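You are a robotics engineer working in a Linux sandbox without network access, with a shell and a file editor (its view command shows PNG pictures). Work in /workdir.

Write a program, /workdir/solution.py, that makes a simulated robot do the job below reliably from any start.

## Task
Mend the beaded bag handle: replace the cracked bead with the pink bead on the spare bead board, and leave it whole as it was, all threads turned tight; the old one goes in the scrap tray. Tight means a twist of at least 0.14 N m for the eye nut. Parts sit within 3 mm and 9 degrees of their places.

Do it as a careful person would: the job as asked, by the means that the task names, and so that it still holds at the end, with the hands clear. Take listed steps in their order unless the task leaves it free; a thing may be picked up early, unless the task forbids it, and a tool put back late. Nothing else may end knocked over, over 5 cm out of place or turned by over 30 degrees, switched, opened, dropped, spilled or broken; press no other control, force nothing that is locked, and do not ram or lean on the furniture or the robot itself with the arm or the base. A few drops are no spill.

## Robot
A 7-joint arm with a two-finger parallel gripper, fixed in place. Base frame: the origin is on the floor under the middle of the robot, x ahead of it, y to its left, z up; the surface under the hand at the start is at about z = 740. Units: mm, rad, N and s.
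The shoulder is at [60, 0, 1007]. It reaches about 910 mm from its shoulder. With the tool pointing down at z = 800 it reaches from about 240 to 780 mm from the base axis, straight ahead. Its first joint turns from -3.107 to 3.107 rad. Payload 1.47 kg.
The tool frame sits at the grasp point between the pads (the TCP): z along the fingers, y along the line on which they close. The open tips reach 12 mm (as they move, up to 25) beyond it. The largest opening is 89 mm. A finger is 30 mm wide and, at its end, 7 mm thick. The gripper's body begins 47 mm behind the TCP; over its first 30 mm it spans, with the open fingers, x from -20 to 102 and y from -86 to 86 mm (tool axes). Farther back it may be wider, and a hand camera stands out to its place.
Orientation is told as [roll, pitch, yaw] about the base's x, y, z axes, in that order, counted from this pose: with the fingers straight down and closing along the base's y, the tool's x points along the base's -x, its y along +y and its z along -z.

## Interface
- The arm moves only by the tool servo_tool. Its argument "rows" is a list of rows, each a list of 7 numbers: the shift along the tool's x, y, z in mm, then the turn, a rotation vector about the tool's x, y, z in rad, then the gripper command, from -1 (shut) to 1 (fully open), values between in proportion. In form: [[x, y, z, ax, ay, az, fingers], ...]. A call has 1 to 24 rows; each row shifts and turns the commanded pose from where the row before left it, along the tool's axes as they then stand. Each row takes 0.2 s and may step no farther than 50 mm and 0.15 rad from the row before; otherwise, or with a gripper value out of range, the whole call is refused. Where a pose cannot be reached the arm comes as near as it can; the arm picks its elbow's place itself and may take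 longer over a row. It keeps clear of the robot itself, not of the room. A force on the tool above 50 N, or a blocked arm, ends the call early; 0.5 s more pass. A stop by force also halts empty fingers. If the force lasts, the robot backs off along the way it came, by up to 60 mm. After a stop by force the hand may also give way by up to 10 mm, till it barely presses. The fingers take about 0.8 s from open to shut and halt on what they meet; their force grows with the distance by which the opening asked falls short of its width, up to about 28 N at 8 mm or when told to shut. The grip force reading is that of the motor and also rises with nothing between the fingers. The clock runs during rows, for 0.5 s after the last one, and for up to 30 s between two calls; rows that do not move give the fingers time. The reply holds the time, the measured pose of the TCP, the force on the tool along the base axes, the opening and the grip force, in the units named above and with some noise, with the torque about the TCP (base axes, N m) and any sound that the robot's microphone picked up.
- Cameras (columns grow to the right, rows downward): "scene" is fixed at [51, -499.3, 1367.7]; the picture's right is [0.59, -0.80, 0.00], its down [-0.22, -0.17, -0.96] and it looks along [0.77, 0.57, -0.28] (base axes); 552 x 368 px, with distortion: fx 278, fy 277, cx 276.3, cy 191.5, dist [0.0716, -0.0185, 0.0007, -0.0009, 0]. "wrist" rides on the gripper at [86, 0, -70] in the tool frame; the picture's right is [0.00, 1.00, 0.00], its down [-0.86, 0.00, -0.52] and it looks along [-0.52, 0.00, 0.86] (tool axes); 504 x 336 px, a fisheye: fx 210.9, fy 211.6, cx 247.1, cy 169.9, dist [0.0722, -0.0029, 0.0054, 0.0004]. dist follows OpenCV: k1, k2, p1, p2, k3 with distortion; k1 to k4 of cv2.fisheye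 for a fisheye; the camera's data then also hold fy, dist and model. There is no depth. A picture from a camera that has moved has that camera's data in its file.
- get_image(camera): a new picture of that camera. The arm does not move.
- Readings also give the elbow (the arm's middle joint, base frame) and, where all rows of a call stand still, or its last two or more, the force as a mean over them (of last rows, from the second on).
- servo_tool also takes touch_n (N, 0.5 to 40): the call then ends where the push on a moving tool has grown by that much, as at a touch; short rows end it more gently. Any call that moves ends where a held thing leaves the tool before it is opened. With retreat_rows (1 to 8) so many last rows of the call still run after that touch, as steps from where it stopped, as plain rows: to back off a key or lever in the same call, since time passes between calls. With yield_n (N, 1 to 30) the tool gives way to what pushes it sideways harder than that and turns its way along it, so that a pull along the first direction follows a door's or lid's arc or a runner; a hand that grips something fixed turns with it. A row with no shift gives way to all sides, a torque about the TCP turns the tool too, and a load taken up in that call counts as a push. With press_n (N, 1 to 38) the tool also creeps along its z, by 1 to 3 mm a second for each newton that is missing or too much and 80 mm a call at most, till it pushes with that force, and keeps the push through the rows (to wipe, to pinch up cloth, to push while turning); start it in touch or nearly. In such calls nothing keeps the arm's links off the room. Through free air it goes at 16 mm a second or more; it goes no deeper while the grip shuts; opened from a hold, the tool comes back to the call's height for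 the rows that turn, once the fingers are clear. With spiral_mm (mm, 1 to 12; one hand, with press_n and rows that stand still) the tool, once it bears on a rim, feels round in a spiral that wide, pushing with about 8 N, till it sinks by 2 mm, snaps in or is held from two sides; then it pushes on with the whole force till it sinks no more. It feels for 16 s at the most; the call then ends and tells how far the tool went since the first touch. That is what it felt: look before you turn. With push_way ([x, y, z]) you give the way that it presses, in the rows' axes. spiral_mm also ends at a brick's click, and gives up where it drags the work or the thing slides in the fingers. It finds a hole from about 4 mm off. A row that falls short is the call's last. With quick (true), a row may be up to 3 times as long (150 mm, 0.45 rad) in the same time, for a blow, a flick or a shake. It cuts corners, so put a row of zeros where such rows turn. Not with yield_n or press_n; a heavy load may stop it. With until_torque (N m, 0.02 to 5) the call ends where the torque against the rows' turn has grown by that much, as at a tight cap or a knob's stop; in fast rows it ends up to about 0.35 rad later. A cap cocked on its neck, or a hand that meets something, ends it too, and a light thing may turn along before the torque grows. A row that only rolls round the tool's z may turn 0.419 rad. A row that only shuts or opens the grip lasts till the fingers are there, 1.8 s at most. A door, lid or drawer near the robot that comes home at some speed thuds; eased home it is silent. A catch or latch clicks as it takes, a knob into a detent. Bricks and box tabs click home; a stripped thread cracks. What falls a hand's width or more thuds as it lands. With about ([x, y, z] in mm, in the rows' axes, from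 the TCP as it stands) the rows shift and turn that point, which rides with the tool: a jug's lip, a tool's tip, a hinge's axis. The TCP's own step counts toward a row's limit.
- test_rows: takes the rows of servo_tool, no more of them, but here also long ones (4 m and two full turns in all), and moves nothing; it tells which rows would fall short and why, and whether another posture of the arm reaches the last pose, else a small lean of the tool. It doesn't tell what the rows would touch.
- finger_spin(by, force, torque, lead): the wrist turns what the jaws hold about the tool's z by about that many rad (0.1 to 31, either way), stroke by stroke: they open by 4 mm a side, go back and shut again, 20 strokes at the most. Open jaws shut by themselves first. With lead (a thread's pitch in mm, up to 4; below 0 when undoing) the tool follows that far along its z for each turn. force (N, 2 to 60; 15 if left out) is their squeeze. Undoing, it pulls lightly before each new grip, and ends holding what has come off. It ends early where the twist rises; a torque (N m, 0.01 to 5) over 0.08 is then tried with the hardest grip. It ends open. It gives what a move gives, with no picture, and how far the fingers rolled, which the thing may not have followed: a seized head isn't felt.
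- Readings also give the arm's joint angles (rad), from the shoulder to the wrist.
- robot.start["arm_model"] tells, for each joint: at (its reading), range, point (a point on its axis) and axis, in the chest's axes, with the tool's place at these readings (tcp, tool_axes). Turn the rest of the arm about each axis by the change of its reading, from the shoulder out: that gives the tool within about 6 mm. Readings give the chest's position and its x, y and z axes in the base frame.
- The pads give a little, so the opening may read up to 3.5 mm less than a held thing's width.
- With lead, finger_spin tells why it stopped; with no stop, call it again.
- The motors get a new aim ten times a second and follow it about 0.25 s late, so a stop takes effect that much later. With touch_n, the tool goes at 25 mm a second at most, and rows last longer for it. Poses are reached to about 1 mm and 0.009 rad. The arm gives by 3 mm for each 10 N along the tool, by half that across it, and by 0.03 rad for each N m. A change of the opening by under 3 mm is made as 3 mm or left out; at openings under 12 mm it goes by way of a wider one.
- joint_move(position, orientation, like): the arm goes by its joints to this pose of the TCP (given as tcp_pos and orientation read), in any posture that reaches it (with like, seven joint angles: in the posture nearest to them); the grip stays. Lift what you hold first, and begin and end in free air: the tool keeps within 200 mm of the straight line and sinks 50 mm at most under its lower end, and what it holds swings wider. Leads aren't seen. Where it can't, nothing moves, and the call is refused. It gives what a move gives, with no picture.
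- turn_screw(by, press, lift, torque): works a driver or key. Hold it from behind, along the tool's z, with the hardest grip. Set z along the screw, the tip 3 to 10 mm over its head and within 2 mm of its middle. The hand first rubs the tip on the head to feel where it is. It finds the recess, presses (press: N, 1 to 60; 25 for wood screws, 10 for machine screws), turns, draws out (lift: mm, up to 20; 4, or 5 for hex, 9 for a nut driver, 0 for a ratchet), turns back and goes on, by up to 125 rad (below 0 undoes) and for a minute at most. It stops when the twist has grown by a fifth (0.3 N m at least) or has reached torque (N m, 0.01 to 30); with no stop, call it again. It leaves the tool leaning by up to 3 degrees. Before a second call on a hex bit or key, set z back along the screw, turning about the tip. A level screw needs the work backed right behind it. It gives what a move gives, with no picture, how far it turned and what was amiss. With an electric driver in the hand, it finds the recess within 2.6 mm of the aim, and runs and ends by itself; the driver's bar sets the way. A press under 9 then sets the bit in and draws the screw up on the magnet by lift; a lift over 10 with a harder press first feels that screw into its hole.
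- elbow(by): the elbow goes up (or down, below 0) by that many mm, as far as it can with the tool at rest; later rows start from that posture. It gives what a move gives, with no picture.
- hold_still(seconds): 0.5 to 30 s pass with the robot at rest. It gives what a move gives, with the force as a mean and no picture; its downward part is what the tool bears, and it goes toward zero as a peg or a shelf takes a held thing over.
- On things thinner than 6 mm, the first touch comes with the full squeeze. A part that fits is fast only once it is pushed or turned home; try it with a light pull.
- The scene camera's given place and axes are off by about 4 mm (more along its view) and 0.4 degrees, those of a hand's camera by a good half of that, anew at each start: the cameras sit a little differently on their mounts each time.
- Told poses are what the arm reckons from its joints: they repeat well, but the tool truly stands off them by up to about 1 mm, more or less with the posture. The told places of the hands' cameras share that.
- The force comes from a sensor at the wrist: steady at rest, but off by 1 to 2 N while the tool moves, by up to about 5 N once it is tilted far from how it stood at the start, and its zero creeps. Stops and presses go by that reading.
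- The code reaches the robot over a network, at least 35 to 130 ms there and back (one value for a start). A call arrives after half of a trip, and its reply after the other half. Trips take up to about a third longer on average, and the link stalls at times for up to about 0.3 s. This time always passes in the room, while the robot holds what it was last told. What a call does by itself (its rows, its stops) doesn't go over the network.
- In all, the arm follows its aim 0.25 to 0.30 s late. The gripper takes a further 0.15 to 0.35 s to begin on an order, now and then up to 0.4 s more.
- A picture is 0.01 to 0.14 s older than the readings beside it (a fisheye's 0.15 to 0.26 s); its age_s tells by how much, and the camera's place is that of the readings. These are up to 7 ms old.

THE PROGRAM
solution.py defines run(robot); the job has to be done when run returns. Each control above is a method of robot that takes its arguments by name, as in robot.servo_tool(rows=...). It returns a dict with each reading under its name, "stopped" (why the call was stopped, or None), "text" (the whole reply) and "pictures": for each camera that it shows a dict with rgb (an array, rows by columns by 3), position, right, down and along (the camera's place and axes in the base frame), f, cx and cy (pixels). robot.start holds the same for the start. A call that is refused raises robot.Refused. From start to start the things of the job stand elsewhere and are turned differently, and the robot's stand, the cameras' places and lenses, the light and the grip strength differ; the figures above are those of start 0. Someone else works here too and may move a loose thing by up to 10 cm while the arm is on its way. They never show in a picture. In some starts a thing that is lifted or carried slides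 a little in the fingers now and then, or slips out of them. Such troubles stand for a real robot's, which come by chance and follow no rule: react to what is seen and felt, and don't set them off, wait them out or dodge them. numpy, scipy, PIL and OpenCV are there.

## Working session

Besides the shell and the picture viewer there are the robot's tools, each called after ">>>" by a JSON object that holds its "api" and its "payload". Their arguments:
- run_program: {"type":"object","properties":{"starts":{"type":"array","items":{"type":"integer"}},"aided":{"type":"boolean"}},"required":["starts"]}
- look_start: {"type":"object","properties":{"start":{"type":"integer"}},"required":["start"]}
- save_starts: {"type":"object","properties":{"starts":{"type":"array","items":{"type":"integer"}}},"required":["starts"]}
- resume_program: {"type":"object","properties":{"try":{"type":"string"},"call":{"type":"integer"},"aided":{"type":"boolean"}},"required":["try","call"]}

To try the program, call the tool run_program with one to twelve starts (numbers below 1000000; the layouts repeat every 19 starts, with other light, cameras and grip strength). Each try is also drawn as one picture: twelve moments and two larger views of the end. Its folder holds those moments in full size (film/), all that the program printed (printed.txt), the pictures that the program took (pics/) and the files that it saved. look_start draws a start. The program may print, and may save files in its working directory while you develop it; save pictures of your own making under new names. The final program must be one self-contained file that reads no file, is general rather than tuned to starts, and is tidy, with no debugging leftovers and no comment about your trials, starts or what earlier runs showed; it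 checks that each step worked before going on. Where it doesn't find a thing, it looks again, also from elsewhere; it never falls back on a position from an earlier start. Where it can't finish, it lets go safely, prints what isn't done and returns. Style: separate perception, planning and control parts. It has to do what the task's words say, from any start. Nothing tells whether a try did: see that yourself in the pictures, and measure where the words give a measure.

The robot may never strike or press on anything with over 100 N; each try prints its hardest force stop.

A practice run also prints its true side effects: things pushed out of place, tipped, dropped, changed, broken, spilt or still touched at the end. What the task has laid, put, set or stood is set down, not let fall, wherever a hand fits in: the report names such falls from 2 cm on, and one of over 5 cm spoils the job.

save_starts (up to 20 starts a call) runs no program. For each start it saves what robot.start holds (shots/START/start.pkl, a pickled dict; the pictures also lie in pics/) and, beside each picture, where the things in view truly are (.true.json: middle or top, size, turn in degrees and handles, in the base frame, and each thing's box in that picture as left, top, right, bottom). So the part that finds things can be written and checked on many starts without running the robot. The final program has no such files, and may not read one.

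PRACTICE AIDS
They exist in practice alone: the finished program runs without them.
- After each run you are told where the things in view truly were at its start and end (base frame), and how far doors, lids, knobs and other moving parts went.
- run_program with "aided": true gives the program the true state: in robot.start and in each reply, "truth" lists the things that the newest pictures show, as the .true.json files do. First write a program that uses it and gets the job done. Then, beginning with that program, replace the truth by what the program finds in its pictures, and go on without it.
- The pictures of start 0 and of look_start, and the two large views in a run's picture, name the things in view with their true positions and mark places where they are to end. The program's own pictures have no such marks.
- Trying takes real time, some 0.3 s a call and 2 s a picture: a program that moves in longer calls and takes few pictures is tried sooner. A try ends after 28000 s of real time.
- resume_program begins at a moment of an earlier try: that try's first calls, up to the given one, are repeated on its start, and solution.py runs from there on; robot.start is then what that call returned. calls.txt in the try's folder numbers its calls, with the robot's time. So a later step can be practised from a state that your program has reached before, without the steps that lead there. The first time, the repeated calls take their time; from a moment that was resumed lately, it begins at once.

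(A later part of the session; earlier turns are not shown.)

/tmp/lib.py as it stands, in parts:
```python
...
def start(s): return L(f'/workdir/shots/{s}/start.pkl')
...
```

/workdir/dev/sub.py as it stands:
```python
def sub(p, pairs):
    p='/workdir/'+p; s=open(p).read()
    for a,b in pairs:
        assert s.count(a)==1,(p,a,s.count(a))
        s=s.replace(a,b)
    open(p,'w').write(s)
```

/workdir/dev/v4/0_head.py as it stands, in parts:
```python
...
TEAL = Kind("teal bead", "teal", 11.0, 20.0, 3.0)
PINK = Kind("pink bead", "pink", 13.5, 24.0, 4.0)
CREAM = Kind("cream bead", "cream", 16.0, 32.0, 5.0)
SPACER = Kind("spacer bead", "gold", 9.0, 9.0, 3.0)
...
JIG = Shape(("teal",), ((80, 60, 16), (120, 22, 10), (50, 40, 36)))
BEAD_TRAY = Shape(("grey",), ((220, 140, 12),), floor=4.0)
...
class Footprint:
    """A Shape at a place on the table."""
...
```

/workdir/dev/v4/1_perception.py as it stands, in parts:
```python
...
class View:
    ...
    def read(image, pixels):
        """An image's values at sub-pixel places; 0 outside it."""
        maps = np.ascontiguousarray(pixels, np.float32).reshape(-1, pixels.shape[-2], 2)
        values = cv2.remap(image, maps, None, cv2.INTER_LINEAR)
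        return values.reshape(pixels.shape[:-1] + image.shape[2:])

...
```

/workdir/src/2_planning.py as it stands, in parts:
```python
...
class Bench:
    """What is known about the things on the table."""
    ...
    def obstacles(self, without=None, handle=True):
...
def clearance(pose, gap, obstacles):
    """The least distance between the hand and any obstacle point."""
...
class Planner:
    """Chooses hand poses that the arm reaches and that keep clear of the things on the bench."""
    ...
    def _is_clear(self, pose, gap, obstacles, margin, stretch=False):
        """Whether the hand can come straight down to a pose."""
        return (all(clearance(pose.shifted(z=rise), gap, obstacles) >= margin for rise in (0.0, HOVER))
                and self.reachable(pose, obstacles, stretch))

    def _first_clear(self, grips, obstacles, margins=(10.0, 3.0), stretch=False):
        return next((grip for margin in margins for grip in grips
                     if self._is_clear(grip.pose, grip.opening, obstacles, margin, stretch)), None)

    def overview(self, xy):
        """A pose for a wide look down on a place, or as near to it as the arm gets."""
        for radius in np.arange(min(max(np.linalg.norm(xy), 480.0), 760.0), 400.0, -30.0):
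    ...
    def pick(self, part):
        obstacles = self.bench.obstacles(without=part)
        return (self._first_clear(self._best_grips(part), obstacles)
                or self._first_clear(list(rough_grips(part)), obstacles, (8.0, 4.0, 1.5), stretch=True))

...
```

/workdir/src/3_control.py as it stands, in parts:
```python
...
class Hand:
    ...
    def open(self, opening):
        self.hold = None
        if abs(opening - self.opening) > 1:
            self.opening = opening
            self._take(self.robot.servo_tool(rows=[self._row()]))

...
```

>>> {"api": "run_program", "payload": {"starts": [400,401,402,403,404,405,406,407,408,409,410,411]}}

```text
start 400: the program ran to its end; ended at 810 s after 459 calls; force stops 0; side effects: none; picture: runs/037_start400/film.png
truly, at the start (base frame, mm): teal bead middle [600.0, 200.0, 789.0], turned -90.0 degrees; pink bead middle [559.0, 129.0, 752.0], turned -136.0 degrees; cream bead middle [600.0, 200.0, 848.0], turned -90.0 degrees; pink bead middle [600.0, 200.0, 885.0], turned -90.0 degrees; teal bead middle [600.0, 200.0, 907.0], turned -90.0 degrees; eye nut middle [600.0, 200.0, 935.0], turned -90.0 degrees; cracked bead middle [600.0, 200.0, 811.0], turned -90.0 degrees; scrap tray top [708.0, 59.0, 744.0], turned 98.0 degrees; blue bead middle [610.0, -90.0, 762.0], turned -90.0 degrees; red bead middle [610.0, 30.0, 764.0], turned -90.0 degrees; spare bead board middle [610.0, -30.0, 751.0], turned -90.0 degrees
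truly, at the end (base frame, mm): teal bead middle [600.0, 200.0, 789.0], turned -91.0 degrees; pink bead middle [600.0, 200.0, 811.0], turned 136.0 degrees; cream bead middle [600.0, 201.0, 848.0], turned -92.0 degrees; pink bead middle [600.0, 201.0, 885.0], turned -96.0 degrees; teal bead middle [600.0, 200.0, 907.0], turned -92.0 degrees; eye nut middle [600.0, 200.0, 935.0], turned -91.0 degrees; cracked bead middle [711.0, 58.0, 756.0], turned -92.0 degrees; scrap tray top [708.0, 59.0, 744.0], turned 98.0 degrees; red bead middle [610.0, 30.0, 764.0], turned -90.0 degrees; spare bead board middle [610.0, -30.0, 751.0], turned -90.0 degrees; blue bead middle [610.0, -90.0, 762.0], turned -90.0 degrees
the eye nut is tight at 0.21 N m
the handle is mended

start 401: the program ran to its end; ended at 765 s after 450 calls; force stops 0; side effects: none; picture: runs/037_start401/film.png
truly, at the start (base frame, mm): teal bead middle [650.0, 200.0, 789.0], turned -90.0 degrees; pink bead middle [616.0, 144.0, 752.0], turned -106.0 degrees; cream bead middle [650.0, 200.0, 848.0], turned -90.0 degrees; pink bead middle [650.0, 200.0, 885.0], turned -90.0 degrees; teal bead middle [650.0, 200.0, 907.0], turned -90.0 degrees; eye nut middle [650.0, 200.0, 935.0], turned -90.0 degrees; cracked bead middle [650.0, 200.0, 811.0], turned -90.0 degrees; scrap tray top [561.0, 7.0, 744.0], turned 13.0 degrees; scrap tray middle [561.0, 7.0, 752.0], turned 13.0 degrees; red bead middle [660.0, 30.0, 764.0], turned -90.0 degrees; blue bead middle [660.0, -90.0, 762.0], turned -90.0 degrees; spare bead board middle [660.0, -30.0, 751.0], turned -90.0 degrees
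truly, at the end (base frame, mm): teal bead middle [650.0, 200.0, 789.0], turned -91.0 degrees; pink bead middle [650.0, 200.0, 811.0], turned -177.0 degrees; cream bead middle [650.0, 201.0, 848.0], turned -94.0 degrees; spacer bead middle [650.0, 201.0, 868.0], turned -102.0 degrees; pink bead middle [650.0, 201.0, 885.0], turned -91.0 degrees; teal bead middle [650.0, 200.0, 907.0], turned -106.0 degrees; eye nut middle [650.0, 200.0, 935.0], turned -91.0 degrees; cracked bead middle [562.0, 8.0, 756.0], turned -137.0 degrees; scrap tray top [561.0, 7.0, 744.0], turned 13.0 degrees; scrap tray middle [561.0, 7.0, 752.0], turned 13.0 degrees; red bead middle [660.0, 30.0, 764.0], turned -90.0 degrees; spare bead board middle [660.0, -30.0, 751.0], turned -90.0 degrees
the eye nut is tight at 0.22 N m
the handle is mended

start 402: the program ran to its end; ended at 812 s after 456 calls; force stops 0; side effects: none; picture: runs/037_start402/film.png
truly, at the start (base frame, mm): teal bead middle [600.0, 250.0, 789.0], turned -90.0 degrees; pink bead middle [676.0, 36.0, 752.0], turned 110.0 degrees; cream bead middle [600.0, 250.0, 848.0], turned -90.0 degrees; pink bead middle [600.0, 250.0, 885.0], turned -90.0 degrees; teal bead middle [600.0, 250.0, 907.0], turned -90.0 degrees; eye nut middle [600.0, 250.0, 935.0], turned -90.0 degrees; cracked bead middle [600.0, 250.0, 811.0], turned -90.0 degrees; scrap tray top [705.0, 142.0, 744.0], turned 104.0 degrees; blue bead middle [610.0, -40.0, 762.0], turned -90.0 degrees; red bead middle [610.0, 80.0, 764.0], turned -90.0 degrees; spare bead board middle [610.0, 20.0, 751.0], turned -90.0 degrees
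truly, at the end (base frame, mm): teal bead middle [600.0, 250.0, 789.0], turned -91.0 degrees; pink bead middle [600.0, 249.0, 811.0], turned 11.0 degrees; cream bead middle [600.0, 250.0, 848.0], turned -92.0 degrees; pink bead middle [600.0, 250.0, 885.0], turned -92.0 degrees; teal bead middle [600.0, 250.0, 907.0], turned -92.0 degrees; eye nut middle [600.0, 250.0, 935.0], turned -95.0 degrees; cracked bead middle [709.0, 142.0, 756.0], turned -9.0 degrees; scrap tray top [705.0, 142.0, 744.0], turned 104.0 degrees; red bead middle [610.0, 80.0, 764.0], turned -90.0 degrees; spare bead board middle [610.0, 20.0, 751.0], turned -90.0 degrees; blue bead middle [610.0, -40.0, 762.0], turned -90.0 degrees; scrap tray middle [705.0, 142.0, 752.0], turned 104.0 degrees
the eye nut is tight at 0.24 N m
the handle is mended

start 403: the program ran to its end; ended at 785 s after 457 calls; force stops 0; side effects: none; picture: runs/037_start403/film.png
truly, at the start (base frame, mm): teal bead middle [600.0, 250.0, 789.0], turned -90.0 degrees; pink bead middle [547.0, 252.0, 752.0], turned -139.0 degrees; cream bead middle [600.0, 250.0, 848.0], turned -90.0 degrees; pink bead middle [600.0, 250.0, 885.0], turned -90.0 degrees; teal bead middle [600.0, 250.0, 907.0], turned -90.0 degrees; eye nut middle [600.0, 250.0, 935.0], turned -90.0 degrees; cracked bead middle [600.0, 250.0, 811.0], turned -90.0 degrees; scrap tray top [720.0, 20.0, 744.0], turned -90.0 degrees
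truly, at the end (base frame, mm): teal bead middle [600.0, 250.0, 789.0], turned -91.0 degrees; pink bead middle [600.0, 250.0, 811.0], turned -143.0 degrees; cream bead middle [599.0, 250.0, 848.0], turned -91.0 degrees; pink bead middle [599.0, 250.0, 885.0], turned -92.0 degrees; teal bead middle [599.0, 250.0, 907.0], turned -92.0 degrees; eye nut middle [600.0, 250.0, 935.0], turned -95.0 degrees; cracked bead middle [723.0, 21.0, 756.0], turned -111.0 degrees; scrap tray top [720.0, 20.0, 744.0], turned -90.0 degrees; red bead middle [610.0, 80.0, 764.0], turned -90.0 degrees; spare bead board middle [610.0, 20.0, 751.0], turned -90.0 degrees; blue bead middle [610.0, -40.0, 762.0], turned -90.0 degrees
the eye nut is tight at 0.23 N m
the handle is mended

start 404: the program ran to its end; ended at 836 s after 507 calls; force stops 0; side effects: none; picture: runs/037_start404/film.png
truly, at the start (base frame, mm): teal bead middle [550.0, 150.0, 789.0], turned -90.0 degrees; pink bead middle [516.0, 204.0, 752.0], turned 27.0 degrees; cream bead middle [550.0, 150.0, 848.0], turned -90.0 degrees; pink bead middle [550.0, 150.0, 885.0], turned -90.0 degrees; teal bead middle [550.0, 150.0, 907.0], turned -90.0 degrees; eye nut middle [550.0, 150.0, 935.0], turned -90.0 degrees; cracked bead middle [550.0, 150.0, 811.0], turned -90.0 degrees; scrap tray top [659.0, 35.0, 744.0], turned -106.0 degrees
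truly, at the end (base frame, mm): teal bead middle [550.0, 150.0, 789.0], turned -91.0 degrees; pink bead middle [550.0, 150.0, 811.0], turned 32.0 degrees; cream bead middle [550.0, 150.0, 848.0], turned -103.0 degrees; pink bead middle [550.0, 150.0, 885.0], turned -104.0 degrees; teal bead middle [550.0, 150.0, 907.0], turned -92.0 degrees; eye nut middle [550.0, 150.0, 935.0], turned -92.0 degrees; cracked bead middle [660.0, 36.0, 756.0], turned -11.0 degrees; scrap tray top [659.0, 35.0, 744.0], turned -106.0 degrees; red bead middle [560.0, -20.0, 764.0], turned -90.0 degrees; spare bead board middle [560.0, -80.0, 751.0], turned -90.0 degrees; scrap tray middle [659.0, 35.0, 752.0], turned -106.0 degrees; blue bead middle [560.0, -140.0, 762.0], turned -90.0 degrees; bead tray middle [590.0, 390.0, 746.0], turned -90.0 degrees
setback: the cream bead did not come to rest on its seat
setback: the eye nut is not between the fingers
the eye nut is tight at 0.23 N m
the handle is mended

start 405: the program ran to its end; ended at 771 s after 450 calls; force stops 0; side effects: none; picture: runs/037_start405/film.png
truly, at the start (base frame, mm): teal bead middle [650.0, 200.0, 789.0], turned -90.0 degrees; pink bead middle [756.0, 108.0, 752.0], turned -136.0 degrees; cream bead middle [650.0, 200.0, 848.0], turned -90.0 degrees; pink bead middle [650.0, 200.0, 885.0], turned -90.0 degrees; teal bead middle [650.0, 200.0, 907.0], turned -90.0 degrees; eye nut middle [650.0, 200.0, 935.0], turned -90.0 degrees; cracked bead middle [650.0, 200.0, 811.0], turned -90.0 degrees; scrap tray top [770.0, -30.0, 744.0], turned -90.0 degrees
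truly, at the end (base frame, mm): teal bead middle [650.0, 200.0, 789.0], turned -91.0 degrees; pink bead middle [650.0, 200.0, 811.0], turned 141.0 degrees; cream bead middle [650.0, 200.0, 848.0], turned -91.0 degrees; spacer bead middle [650.0, 200.0, 868.0], turned -104.0 degrees; pink bead middle [650.0, 200.0, 885.0], turned -91.0 degrees; teal bead middle [650.0, 200.0, 907.0], turned -117.0 degrees; eye nut middle [650.0, 200.0, 935.0], turned -90.0 degrees; cracked bead middle [771.0, -30.0, 756.0], turned -109.0 degrees; scrap tray top [770.0, -30.0, 744.0], turned -90.0 degrees; red bead middle [660.0, 30.0, 764.0], turned -90.0 degrees; spare bead board middle [660.0, -30.0, 751.0], turned -90.0 degrees
the eye nut is tight at 0.22 N m
the handle is mended

start 406: the program ran to its end; ended at 782 s after 457 calls; force stops 0; side effects: none; picture: runs/037_start406/film.png
truly, at the start (base frame, mm): teal bead middle [650.0, 250.0, 789.0], turned -90.0 degrees; pink bead middle [670.0, 151.0, 752.0], turned -32.0 degrees; cream bead middle [650.0, 250.0, 848.0], turned -90.0 degrees; pink bead middle [650.0, 250.0, 885.0], turned -90.0 degrees; teal bead middle [650.0, 250.0, 907.0], turned -90.0 degrees; eye nut middle [650.0, 250.0, 935.0], turned -90.0 degrees; cracked bead middle [650.0, 250.0, 811.0], turned -90.0 degrees; scrap tray top [770.0, 20.0, 744.0], turned -90.0 degrees; blue bead middle [660.0, -40.0, 762.0], turned -90.0 degrees
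truly, at the end (base frame, mm): teal bead middle [650.0, 250.0, 789.0], turned -91.0 degrees; pink bead middle [650.0, 251.0, 811.0], turned -36.0 degrees; cream bead middle [650.0, 250.0, 848.0], turned -93.0 degrees; spacer bead middle [650.0, 250.0, 868.0], turned -103.0 degrees; pink bead middle [650.0, 250.0, 885.0], turned -93.0 degrees; teal bead middle [650.0, 250.0, 907.0], turned -93.0 degrees; eye nut middle [650.0, 250.0, 935.0], turned -92.0 degrees; cracked bead middle [773.0, 20.0, 756.0], turned -110.0 degrees; scrap tray top [770.0, 20.0, 744.0], turned -90.0 degrees; red bead middle [660.0, 80.0, 764.0], turned -90.0 degrees; spare bead board middle [660.0, 20.0, 751.0], turned -90.0 degrees
the eye nut is tight at 0.22 N m
the handle is mended

start 407: the program ran to its end; ended at 767 s after 457 calls; force stops 0; side effects: none; picture: runs/037_start407/film.png
truly, at the start (base frame, mm): teal bead middle [550.0, 250.0, 789.0], turned -90.0 degrees; pink bead middle [651.0, 184.0, 752.0], turned -153.0 degrees; cream bead middle [550.0, 250.0, 848.0], turned -90.0 degrees; pink bead middle [550.0, 250.0, 885.0], turned -90.0 degrees; teal bead middle [550.0, 250.0, 907.0], turned -90.0 degrees; eye nut middle [550.0, 250.0, 935.0], turned -90.0 degrees; cracked bead middle [550.0, 250.0, 811.0], turned -90.0 degrees; scrap tray top [670.0, 20.0, 744.0], turned -90.0 degrees; red bead middle [560.0, 80.0, 764.0], turned -90.0 degrees
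truly, at the end (base frame, mm): teal bead middle [550.0, 250.0, 789.0], turned -91.0 degrees; pink bead middle [550.0, 250.0, 811.0], turned 123.0 degrees; cream bead middle [550.0, 250.0, 848.0], turned -92.0 degrees; pink bead middle [550.0, 250.0, 885.0], turned -92.0 degrees; teal bead middle [550.0, 250.0, 907.0], turned -92.0 degrees; eye nut middle [550.0, 250.0, 935.0], turned -91.0 degrees; cracked bead middle [672.0, 22.0, 756.0], turned -113.0 degrees; scrap tray top [670.0, 20.0, 744.0], turned -90.0 degrees; red bead middle [560.0, 80.0, 764.0], turned -90.0 degrees; spare bead board middle [560.0, 20.0, 751.0], turned -90.0 degrees; blue bead middle [560.0, -40.0, 762.0], turned -90.0 degrees
the eye nut is tight at 0.22 N m
the handle is mended

start 408: the program ran to its end; ended at 767 s after 457 calls; force stops 0; side effects: none; picture: runs/037_start408/film.png
truly, at the start (base frame, mm): teal bead middle [550.0, 300.0, 789.0], turned -90.0 degrees; pink bead middle [485.0, 344.0, 752.0], turned 8.0 degrees; cream bead middle [550.0, 300.0, 848.0], turned -90.0 degrees; spacer bead middle [550.0, 300.0, 868.0], turned -90.0 degrees; pink bead middle [550.0, 300.0, 885.0], turned -90.0 degrees; teal bead middle [550.0, 300.0, 907.0], turned -90.0 degrees; eye nut middle [550.0, 300.0, 935.0], turned -90.0 degrees; cracked bead middle [550.0, 300.0, 811.0], turned -90.0 degrees; scrap tray top [670.0, 70.0, 744.0], turned -90.0 degrees; blue bead middle [560.0, 10.0, 762.0], turned -90.0 degrees; spare bead board middle [560.0, 70.0, 751.0], turned -90.0 degrees; red bead middle [560.0, 130.0, 764.0], turned -90.0 degrees; scrap tray middle [670.0, 70.0, 752.0], turned -90.0 degrees
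truly, at the end (base frame, mm): teal bead middle [550.0, 300.0, 789.0], turned -90.0 degrees; pink bead middle [550.0, 300.0, 811.0], turned 12.0 degrees; cream bead middle [550.0, 300.0, 848.0], turned -90.0 degrees; pink bead middle [549.0, 300.0, 885.0], turned -80.0 degrees; teal bead middle [550.0, 300.0, 907.0], turned -91.0 degrees; eye nut middle [550.0, 300.0, 935.0], turned -88.0 degrees; cracked bead middle [673.0, 70.0, 756.0], turned -112.0 degrees; scrap tray top [670.0, 70.0, 744.0], turned -90.0 degrees; red bead middle [560.0, 130.0, 764.0], turned -90.0 degrees; spare bead board middle [560.0, 70.0, 751.0], turned -90.0 degrees; blue bead middle [560.0, 10.0, 762.0], turned -90.0 degrees
the eye nut is tight at 0.22 N m
the handle is mended

start 409: the program ran to its end; ended at 995 s after 565 calls; force stops 0; side effects: none; picture: runs/037_start409/film.png
truly, at the start (base frame, mm): teal bead middle [700.0, 150.0, 789.0], turned -90.0 degrees; pink bead middle [774.0, 99.0, 752.0], turned 29.0 degrees; cream bead middle [700.0, 150.0, 848.0], turned -90.0 degrees; pink bead middle [700.0, 150.0, 885.0], turned -90.0 degrees; teal bead middle [700.0, 150.0, 907.0], turned -90.0 degrees; eye nut middle [700.0, 150.0, 935.0], turned -90.0 degrees; cracked bead middle [700.0, 150.0, 811.0], turned -90.0 degrees; scrap tray top [820.0, -80.0, 744.0], turned -90.0 degrees
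truly, at the end (base frame, mm): teal bead middle [700.0, 150.0, 789.0], turned -91.0 degrees; pink bead middle [700.0, 150.0, 811.0], turned -59.0 degrees; cream bead middle [700.0, 150.0, 848.0], turned -91.0 degrees; spacer bead middle [700.0, 150.0, 868.0], turned -107.0 degrees; pink bead middle [700.0, 150.0, 885.0], turned -91.0 degrees; teal bead middle [700.0, 150.0, 907.0], turned -103.0 degrees; eye nut middle [700.0, 150.0, 935.0], turned -91.0 degrees; cracked bead middle [821.0, -80.0, 756.0], turned -116.0 degrees; scrap tray top [820.0, -80.0, 744.0], turned -90.0 degrees; red bead middle [710.0, -20.0, 764.0], turned -90.0 degrees
setback: the spacer bead slipped out of the fingers
setback: the fingers missed the spacer bead
setback: the fingers missed the spacer bead
setback: the fingers missed the spacer bead
the eye nut is tight at 0.21 N m
the handle is mended

start 410: the program ran to its end; ended at 759 s after 453 calls; force stops 0; side effects: none; picture: runs/037_start410/film.png
truly, at the start (base frame, mm): teal bead middle [600.0, 250.0, 789.0], turned -90.0 degrees; pink bead middle [515.0, 241.0, 752.0], turned -165.0 degrees; cream bead middle [600.0, 250.0, 848.0], turned -90.0 degrees; pink bead middle [600.0, 250.0, 885.0], turned -90.0 degrees; teal bead middle [600.0, 250.0, 907.0], turned -90.0 degrees; eye nut middle [600.0, 250.0, 935.0], turned -90.0 degrees; cracked bead middle [600.0, 250.0, 811.0], turned -90.0 degrees; scrap tray top [720.0, 20.0, 744.0], turned -90.0 degrees; red bead middle [610.0, 80.0, 764.0], turned -90.0 degrees
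truly, at the end (base frame, mm): teal bead middle [600.0, 250.0, 789.0], turned -90.0 degrees; pink bead middle [600.0, 250.0, 811.0], turned -168.0 degrees; cream bead middle [600.0, 250.0, 848.0], turned -90.0 degrees; pink bead middle [600.0, 250.0, 885.0], turned -90.0 degrees; teal bead middle [600.0, 250.0, 907.0], turned -90.0 degrees; eye nut middle [600.0, 250.0, 935.0], turned -90.0 degrees; cracked bead middle [722.0, 23.0, 756.0], turned -110.0 degrees; scrap tray top [720.0, 20.0, 744.0], turned -90.0 degrees; red bead middle [610.0, 80.0, 764.0], turned -90.0 degrees; spare bead board middle [610.0, 20.0, 751.0], turned -90.0 degrees; blue bead middle [610.0, -40.0, 762.0], turned -90.0 degrees
the eye nut is tight at 0.21 N m
the handle is mended

start 411: the program ran to its end; ended at 797 s after 468 calls; force stops 0; side effects: none; picture: runs/037_start411/film.png
truly, at the start (base frame, mm): teal bead middle [550.0, 100.0, 789.0], turned -90.0 degrees; pink bead middle [491.0, -10.0, 752.0], turned -42.0 degrees; cream bead middle [550.0, 100.0, 848.0], turned -90.0 degrees; pink bead middle [550.0, 100.0, 885.0], turned -90.0 degrees; teal bead middle [550.0, 100.0, 907.0], turned -90.0 degrees; eye nut middle [550.0, 100.0, 935.0], turned -90.0 degrees; cracked bead middle [550.0, 100.0, 811.0], turned -90.0 degrees; scrap tray top [670.0, -130.0, 744.0], turned -90.0 degrees; red bead middle [560.0, -70.0, 764.0], turned -90.0 degrees; spare bead board middle [560.0, -130.0, 751.0], turned -90.0 degrees; blue bead middle [560.0, -190.0, 762.0], turned -90.0 degrees
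truly, at the end (base frame, mm): teal bead middle [550.0, 100.0, 789.0], turned -91.0 degrees; pink bead middle [550.0, 100.0, 811.0], turned -33.0 degrees; cream bead middle [550.0, 101.0, 848.0], turned -91.0 degrees; pink bead middle [550.0, 100.0, 885.0], turned -65.0 degrees; teal bead middle [550.0, 100.0, 907.0], turned -103.0 degrees; eye nut middle [550.0, 100.0, 935.0], turned -90.0 degrees; cracked bead middle [672.0, -130.0, 756.0], turned -110.0 degrees; scrap tray top [670.0, -130.0, 744.0], turned -90.0 degrees; red bead middle [560.0, -70.0, 764.0], turned -90.0 degrees; spare bead board middle [560.0, -130.0, 751.0], turned -90.0 degrees; bead tray middle [590.0, 340.0, 746.0], turned -90.0 degrees; blue bead middle [560.0, -190.0, 762.0], turned -90.0 degrees
setback: the fingers met something on their way down
the eye nut is tight at 0.21 N m
the handle is mended
```

```bash
cd /workdir && cat > dev/pics.py <<'E'
import json,glob,sys,numpy as np
run=sys.argv[1]
calls=[l.split() for l in open(f'/workdir/runs/{run}/calls.txt')]
imgs=[c for c in calls if c[-1]=='get_image']
fs=sorted(glob.glob(f'/workdir/runs/{run}/pics/*_wrist.json'))[1:]
print(' | '.join(f"{f.split('/')[-1][:3]} c{c[0]} t{float(c[1]):.0f} {np.round(json.load(open(f))['position']).astype(int).tolist()}" for f,c in zip(fs,imgs)))
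E
for r in 404 409 411; do echo $r; python3 dev/pics.py 037_start$r; done
```

```text
404
004 c3 t6 [545, 145, 1140] | 008 c7 t10 [547, 155, 1139] | 013 c11 t16 [547, 156, 1106] | 017 c14 t18 [549, 150, 1106] | 034 c27 t45 [446, 226, 930] | 037 c30 t48 [446, 227, 1004] | 128 c102 t181 [550, 150, 1085] | 145 c117 t204 [550, 150, 1087] | 162 c132 t229 [549, 150, 1083] | 179 c147 t255 [550, 149, 1088] | 196 c162 t284 [549, 149, 1083] | 213 c177 t314 [656, 37, 1140] | 219 c183 t321 [550, 149, 1087] | 236 c198 t352 [660, 36, 932] | 241 c203 t360 [658, 36, 1140] | 248 c209 t368 [517, 201, 928] | 254 c215 t377 [515, 203, 884] | 261 c221 t383 [550, 150, 1086] | 274 c233 t406 [631, 403, 928] | 279 c238 t412 [630, 405, 885] | 285 c244 t421 [551, 150, 1083] | 298 c256 t442 [547, 417, 933] | 305 c262 t449 [548, 418, 888] | 311 c268 t458 [550, 150, 1086] | 334 c290 t495 [548, 417, 933] | 340 c295 t501 [545, 418, 889] | 346 c301 t510 [548, 150, 1087] | 359 c313 t530 [604, 362, 930] | 364 c318 t537 [604, 363, 885] | 370 c324 t544 [550, 149, 1083] | 383 c336 t563 [631, 322, 932] | 388 c341 t569 [632, 321, 887] | 394 c347 t577 [548, 149, 1086] | 407 c359 t596 [548, 362, 932] | 412 c364 t602 [548, 362, 887] | 419 c371 t610 [548, 150, 1085] | 432 c383 t628 [548, 309, 930] | 438 c389 t638 [632, 284, 858] | 444 c395 t646 [549, 308, 930] | 450 c400 t653 [549, 309, 1140] | 456 c406 t661 [617, 323, 930] | 462 c412 t670 [700, 298, 858] | 469 c419 t681 [510, 225, 1056] | 551 c497 t822 [659, 35, 932] | 556 c502 t830 [660, 36, 1139] | 561 c507 t836 [462, 125, 1139]
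409
004 c3 t6 [690, 146, 1140] | 008 c7 t9 [697, 152, 1140] | 013 c11 t16 [698, 152, 1106] | 017 c14 t18 [700, 150, 1106] | 033 c27 t45 [573, 124, 930] | 037 c30 t48 [573, 123, 1003] | 128 c102 t187 [700, 151, 1086] | 145 c117 t211 [700, 150, 1086] | 162 c132 t236 [699, 150, 1083] | 179 c147 t264 [700, 150, 1088] | 196 c162 t296 [700, 151, 1083] | 213 c177 t328 [755, -71, 1141] | 220 c183 t337 [700, 150, 1088] | 236 c198 t366 [820, -79, 933] | 241 c203 t373 [756, -73, 1140] | 249 c210 t385 [767, 103, 929] | 253 c214 t389 [774, 99, 929] | 260 c220 t396 [773, 99, 884] | 267 c227 t409 [700, 150, 1087] | 280 c239 t432 [700, 432, 929] | 285 c244 t439 [699, 432, 884] | 295 c253 t452 [644, 402, 1139] | 301 c259 t461 [682, 414, 929] | 307 c264 t467 [697, 377, 929] | 314 c271 t482 [681, 413, 884] | 323 c279 t496 [682, 412, 929] | 329 c285 t510 [699, 377, 930] | 336 c291 t519 [698, 377, 885] | 352 c306 t549 [681, 414, 929] | 358 c312 t557 [682, 414, 884] | 366 c320 t572 [682, 414, 929] | 372 c325 t579 [681, 415, 884] | 381 c334 t595 [682, 414, 929] | 396 c348 t627 [703, 394, 928] | 399 c351 t629 [704, 396, 928] | 404 c356 t636 [704, 396, 883] | 411 c362 t645 [700, 150, 1081] | 423 c374 t668 [754, 376, 934] | 428 c379 t675 [756, 375, 888] | 435 c385 t684 [700, 150, 1087] | 447 c397 t707 [727, 432, 930] | 453 c402 t714 [727, 433, 884] | 459 c408 t723 [699, 149, 1082] | 471 c420 t745 [752, 322, 933] | 477 c425 t751 [754, 321, 888] | 483 c431 t759 [699, 151, 1087] | 495 c443 t779 [697, 323, 932] | 500 c448 t785 [698, 322, 887] | 507 c454 t793 [700, 151, 1085] | 519 c466 t811 [597, 131, 926] | 525 c472 t821 [668, 81, 855] | 533 c479 t834 [659, 225, 1057] | 613 c556 t983 [820, -80, 933] | 618 c561 t990 [755, -74, 1140] | 622 c565 t995 [490, 104, 1139]
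411
004 c3 t7 [541, 98, 1140] | 008 c7 t10 [551, 100, 1140] | 013 c11 t16 [552, 101, 1106] | 030 c24 t43 [452, 186, 930] | 034 c28 t47 [452, 186, 1004] | 123 c100 t178 [551, 100, 1085] | 140 c115 t201 [550, 101, 1087] | 157 c130 t226 [549, 100, 1083] | 174 c145 t252 [551, 101, 1088] | 191 c160 t283 [549, 100, 1084] | 207 c174 t313 [666, -129, 1141] | 213 c180 t320 [549, 101, 1087] | 230 c195 t348 [673, -130, 933] | 235 c200 t354 [672, -130, 1140] | 243 c207 t363 [496, 1, 929] | 246 c210 t365 [491, -10, 929] | 251 c215 t372 [492, -10, 883] | 257 c221 t380 [550, 100, 1086] | 273 c235 t409 [607, 381, 929] | 279 c241 t416 [605, 383, 884] | 287 c248 t430 [551, 101, 1082] | 300 c260 t452 [549, 368, 933] | 305 c265 t458 [550, 369, 888] | 311 c271 t467 [550, 100, 1086] | 324 c283 t489 [607, 327, 929] | 336 c294 t506 [606, 326, 929] | 341 c299 t512 [606, 326, 885] | 347 c305 t520 [550, 100, 1083] | 360 c317 t541 [606, 273, 933] | 365 c322 t548 [594, 288, 933] | 372 c328 t556 [595, 287, 888] | 378 c334 t565 [552, 101, 1087] | 390 c346 t585 [550, 313, 932] | 396 c351 t591 [551, 314, 887] | 402 c357 t599 [550, 99, 1085] | 415 c369 t618 [551, 259, 930] | 421 c375 t628 [631, 228, 858] | 428 c382 t639 [509, 174, 1056] | 509 c459 t786 [672, -130, 933] | 514 c464 t792 [671, -129, 1140] | 518 c468 t797 [472, 86, 1139]
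```

View /workdir/runs/037_start404/film.png

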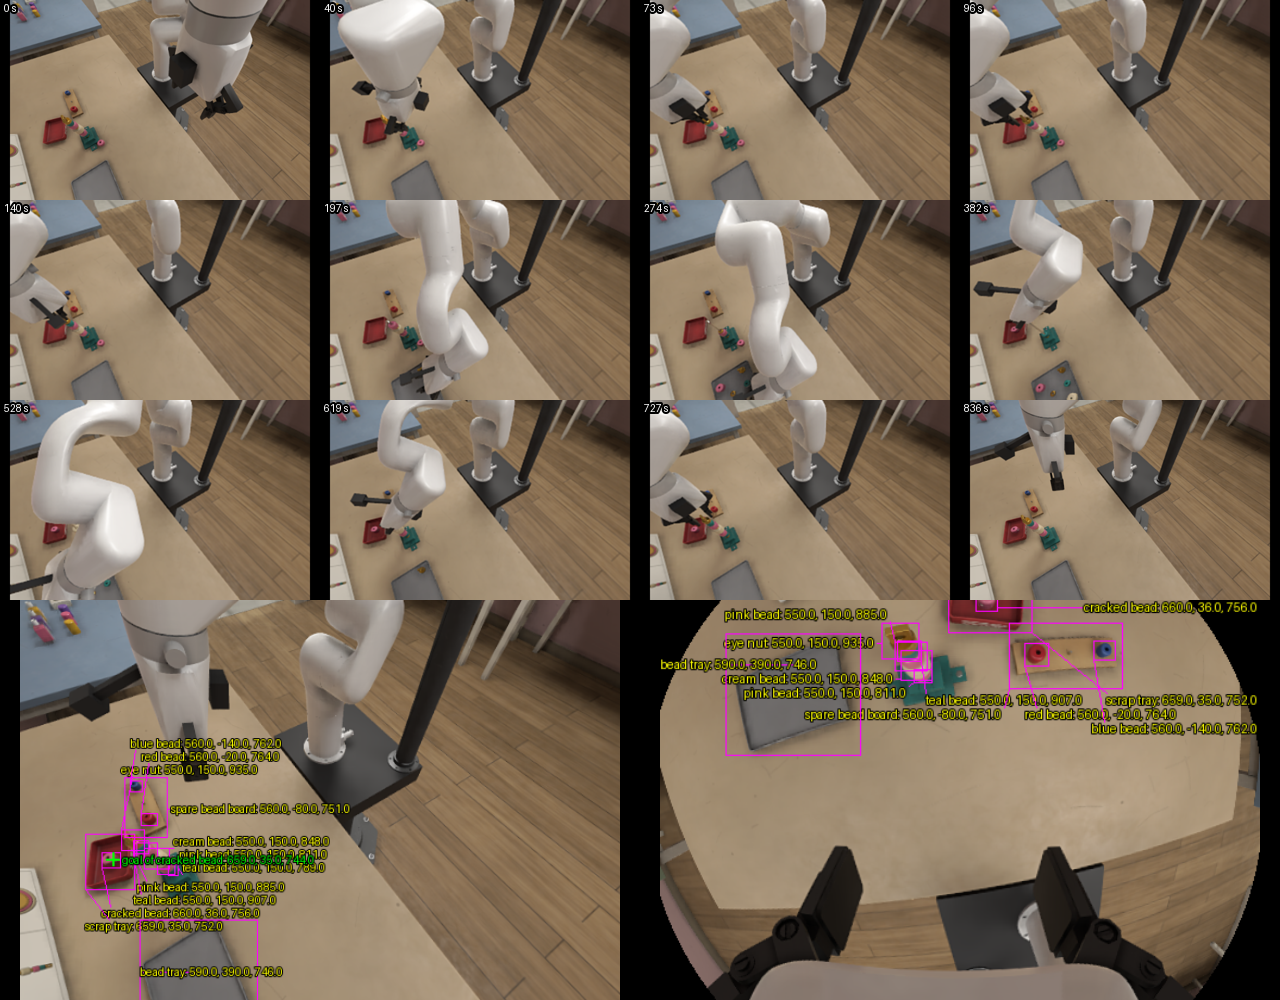

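```bash
cd /workdir && python3 - <<'E'
import cv2, numpy as np
ims=[]
for r,idx in (('409',(301,314,323,358,372,381,396)),('404',(305,311,340,346,432,438,444)),('411',(324,336,360,365))):
    for i in idx:
        im=cv2.imread(f'runs/037_start{r}/pics/{i:03d}_wrist.png').astype(float)
        im=np.clip(255*(im/np.percentile(im,99.5))**0.75,0,255).astype(np.uint8)
        im=cv2.resize(im[150:300,170:325],None,fx=2,fy=2,interpolation=cv2.INTER_CUBIC)
        cv2.putText(im,f'{r}:{i}',(3,14),0,0.5,(0,255,255),1); ims.append(im)
cv2.imwrite('/tmp/b.png',np.vstack([np.hstack(ims[i:i+6]) for i in (0,6,12)]))
E
```

```text
(no output)
```

View /tmp/b.png

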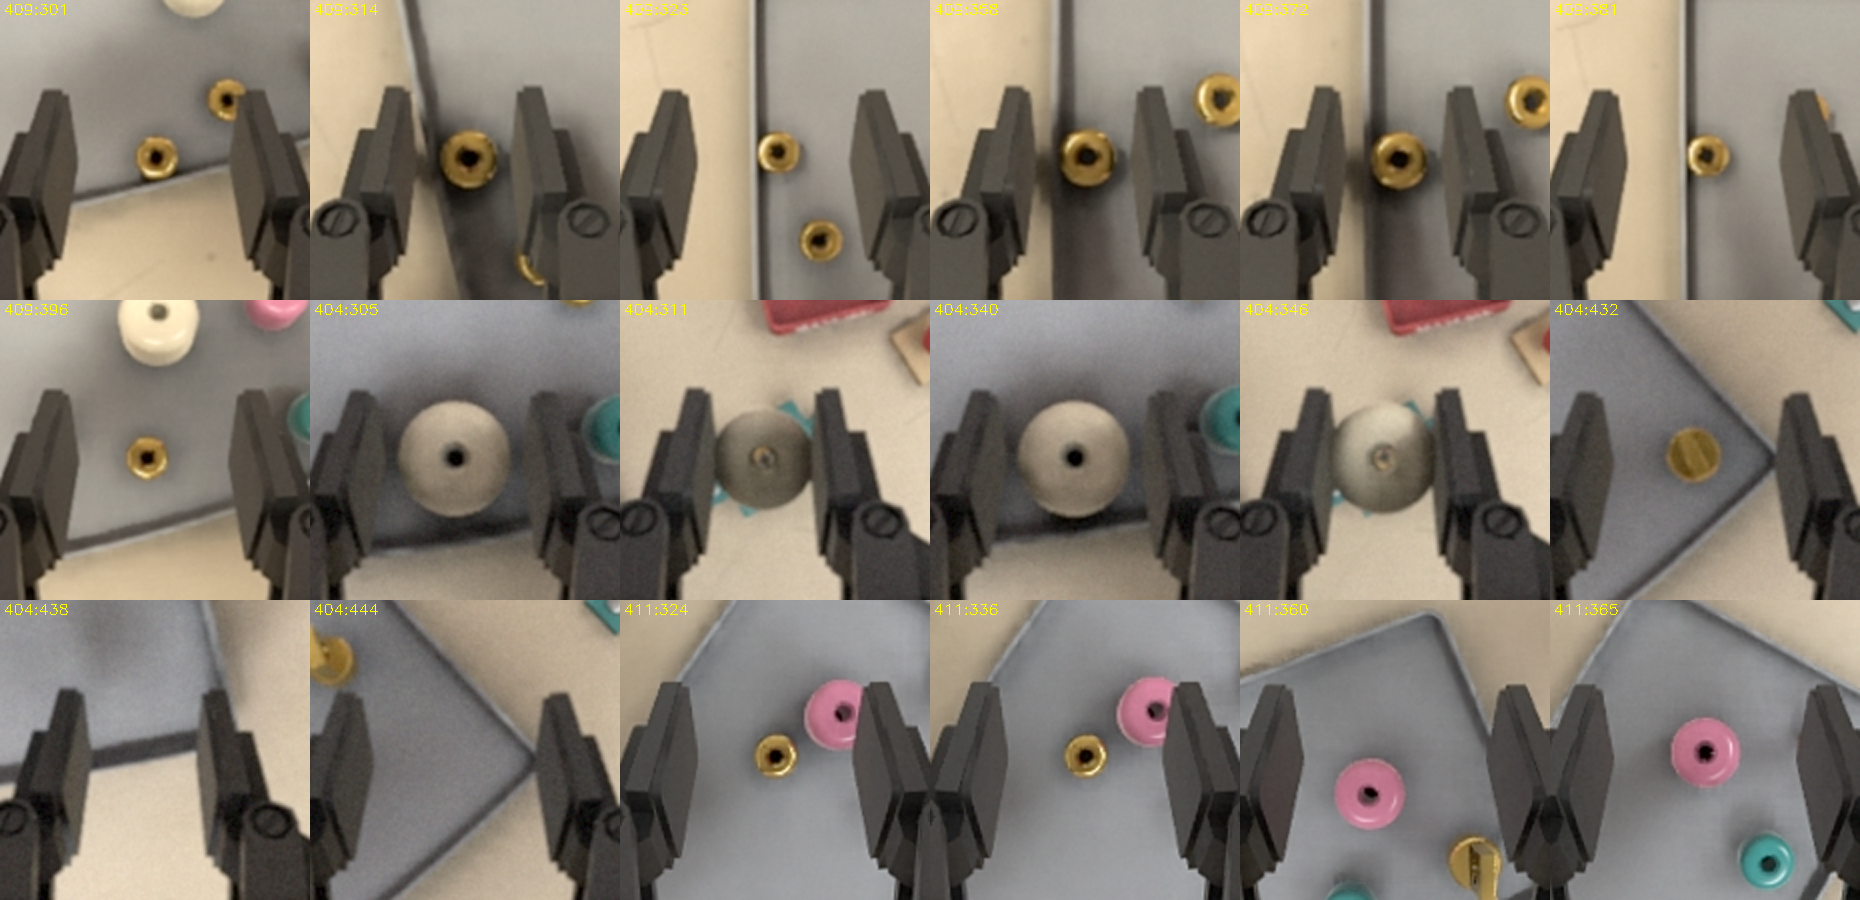

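```bash
cd /workdir && python3 - <<'E'
exec(open('dev/sub.py').read())
sub('src/2_planning.py',[('''    def _first_clear(self, grips, obstacles, margins=(10.0, 3.0), stretch=False):
        return next((grip for margin in margins for grip in grips
                     if self._is_clear(grip.pose, grip.opening, obstacles, margin, stretch)), None)
''','''    def _first_clear(self, grips, obstacles, margins=(10.0, 3.0), stretch=False):
        """The first grip that the hand can come down to, and in which the fingers have room to shut."""
        return next((grip for margin in margins for grip in grips
                     if self._is_clear(grip.pose, grip.opening, obstacles, margin, stretch)
                     and clearance(grip.pose, grip.width, obstacles) > 1), None)
''')])
E
cat > /tmp/d3.py <<'E'
exec(open('/tmp/lib.py').read())
b=Bench(); b.rod=np.array([700.,150]); b.on_rod=b.on_rod[:2]
b.jig=Footprint(JIG,b.rod,math.pi/2); b.bead_tray=Footprint(BEAD_TRAY,np.array([740.,390]),math.pi/2)
P=Planner(start(409%19),b); part=b.parts[2]
for kind in (SPACER,TEAL,PINK,CREAM):
  part.kind=kind
  for d in (-2,0,2,5,9):
    part.xy=np.array([674+kind.radius+d,414.]); part.floor=744.
    g=P.pick(part)
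    print(kind.name,d,None if g is None else f'heading {math.degrees(g.pose.heading):.0f} tilt {g.pose.tilt:.2f} ready {g.ready} shut-clear {clearance(g.pose,g.width,b.obstacles(without=part)):.1f}')
E
python3 /tmp/d3.py; dev/build.sh debug dev/exp_drops.py
```

```text
spacer bead -2 None
spacer bead 0 None
spacer bead 2 heading 5 tilt 0.40 ready False shut-clear 2.8
spacer bead 5 heading -3 tilt 0.82 ready True shut-clear 4.4
spacer bead 9 heading -15 tilt 0.82 ready True shut-clear 5.3
teal bead -2 heading 48 tilt 0.40 ready False shut-clear 2.9
teal bead 0 heading -3 tilt 0.82 ready True shut-clear 4.3
teal bead 2 heading -3 tilt 0.82 ready True shut-clear 5.7
teal bead 5 heading -15 tilt 0.82 ready True shut-clear 5.6
teal bead 9 heading -4 tilt 0.82 ready True shut-clear 10.4
pink bead -2 heading -3 tilt 0.82 ready True shut-clear 5.3
pink bead 0 heading -15 tilt 0.82 ready True shut-clear 4.0
pink bead 2 heading -15 tilt 0.82 ready True shut-clear 5.3
pink bead 5 heading -15 tilt 0.82 ready True shut-clear 7.4
pink bead 9 heading -4 tilt 0.82 ready True shut-clear 12.8
cream bead -2 heading -15 tilt 0.82 ready True shut-clear 4.4
cream bead 0 heading -15 tilt 0.82 ready True shut-clear 5.8
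cream bead 2 heading -15 tilt 0.82 ready True shut-clear 7.2
cream bead 5 heading -4 tilt 0.82 ready True shut-clear 11.9
cream bead 9 heading -15 tilt 0.82 ready True shut-clear 11.9
2009 solution.py
```

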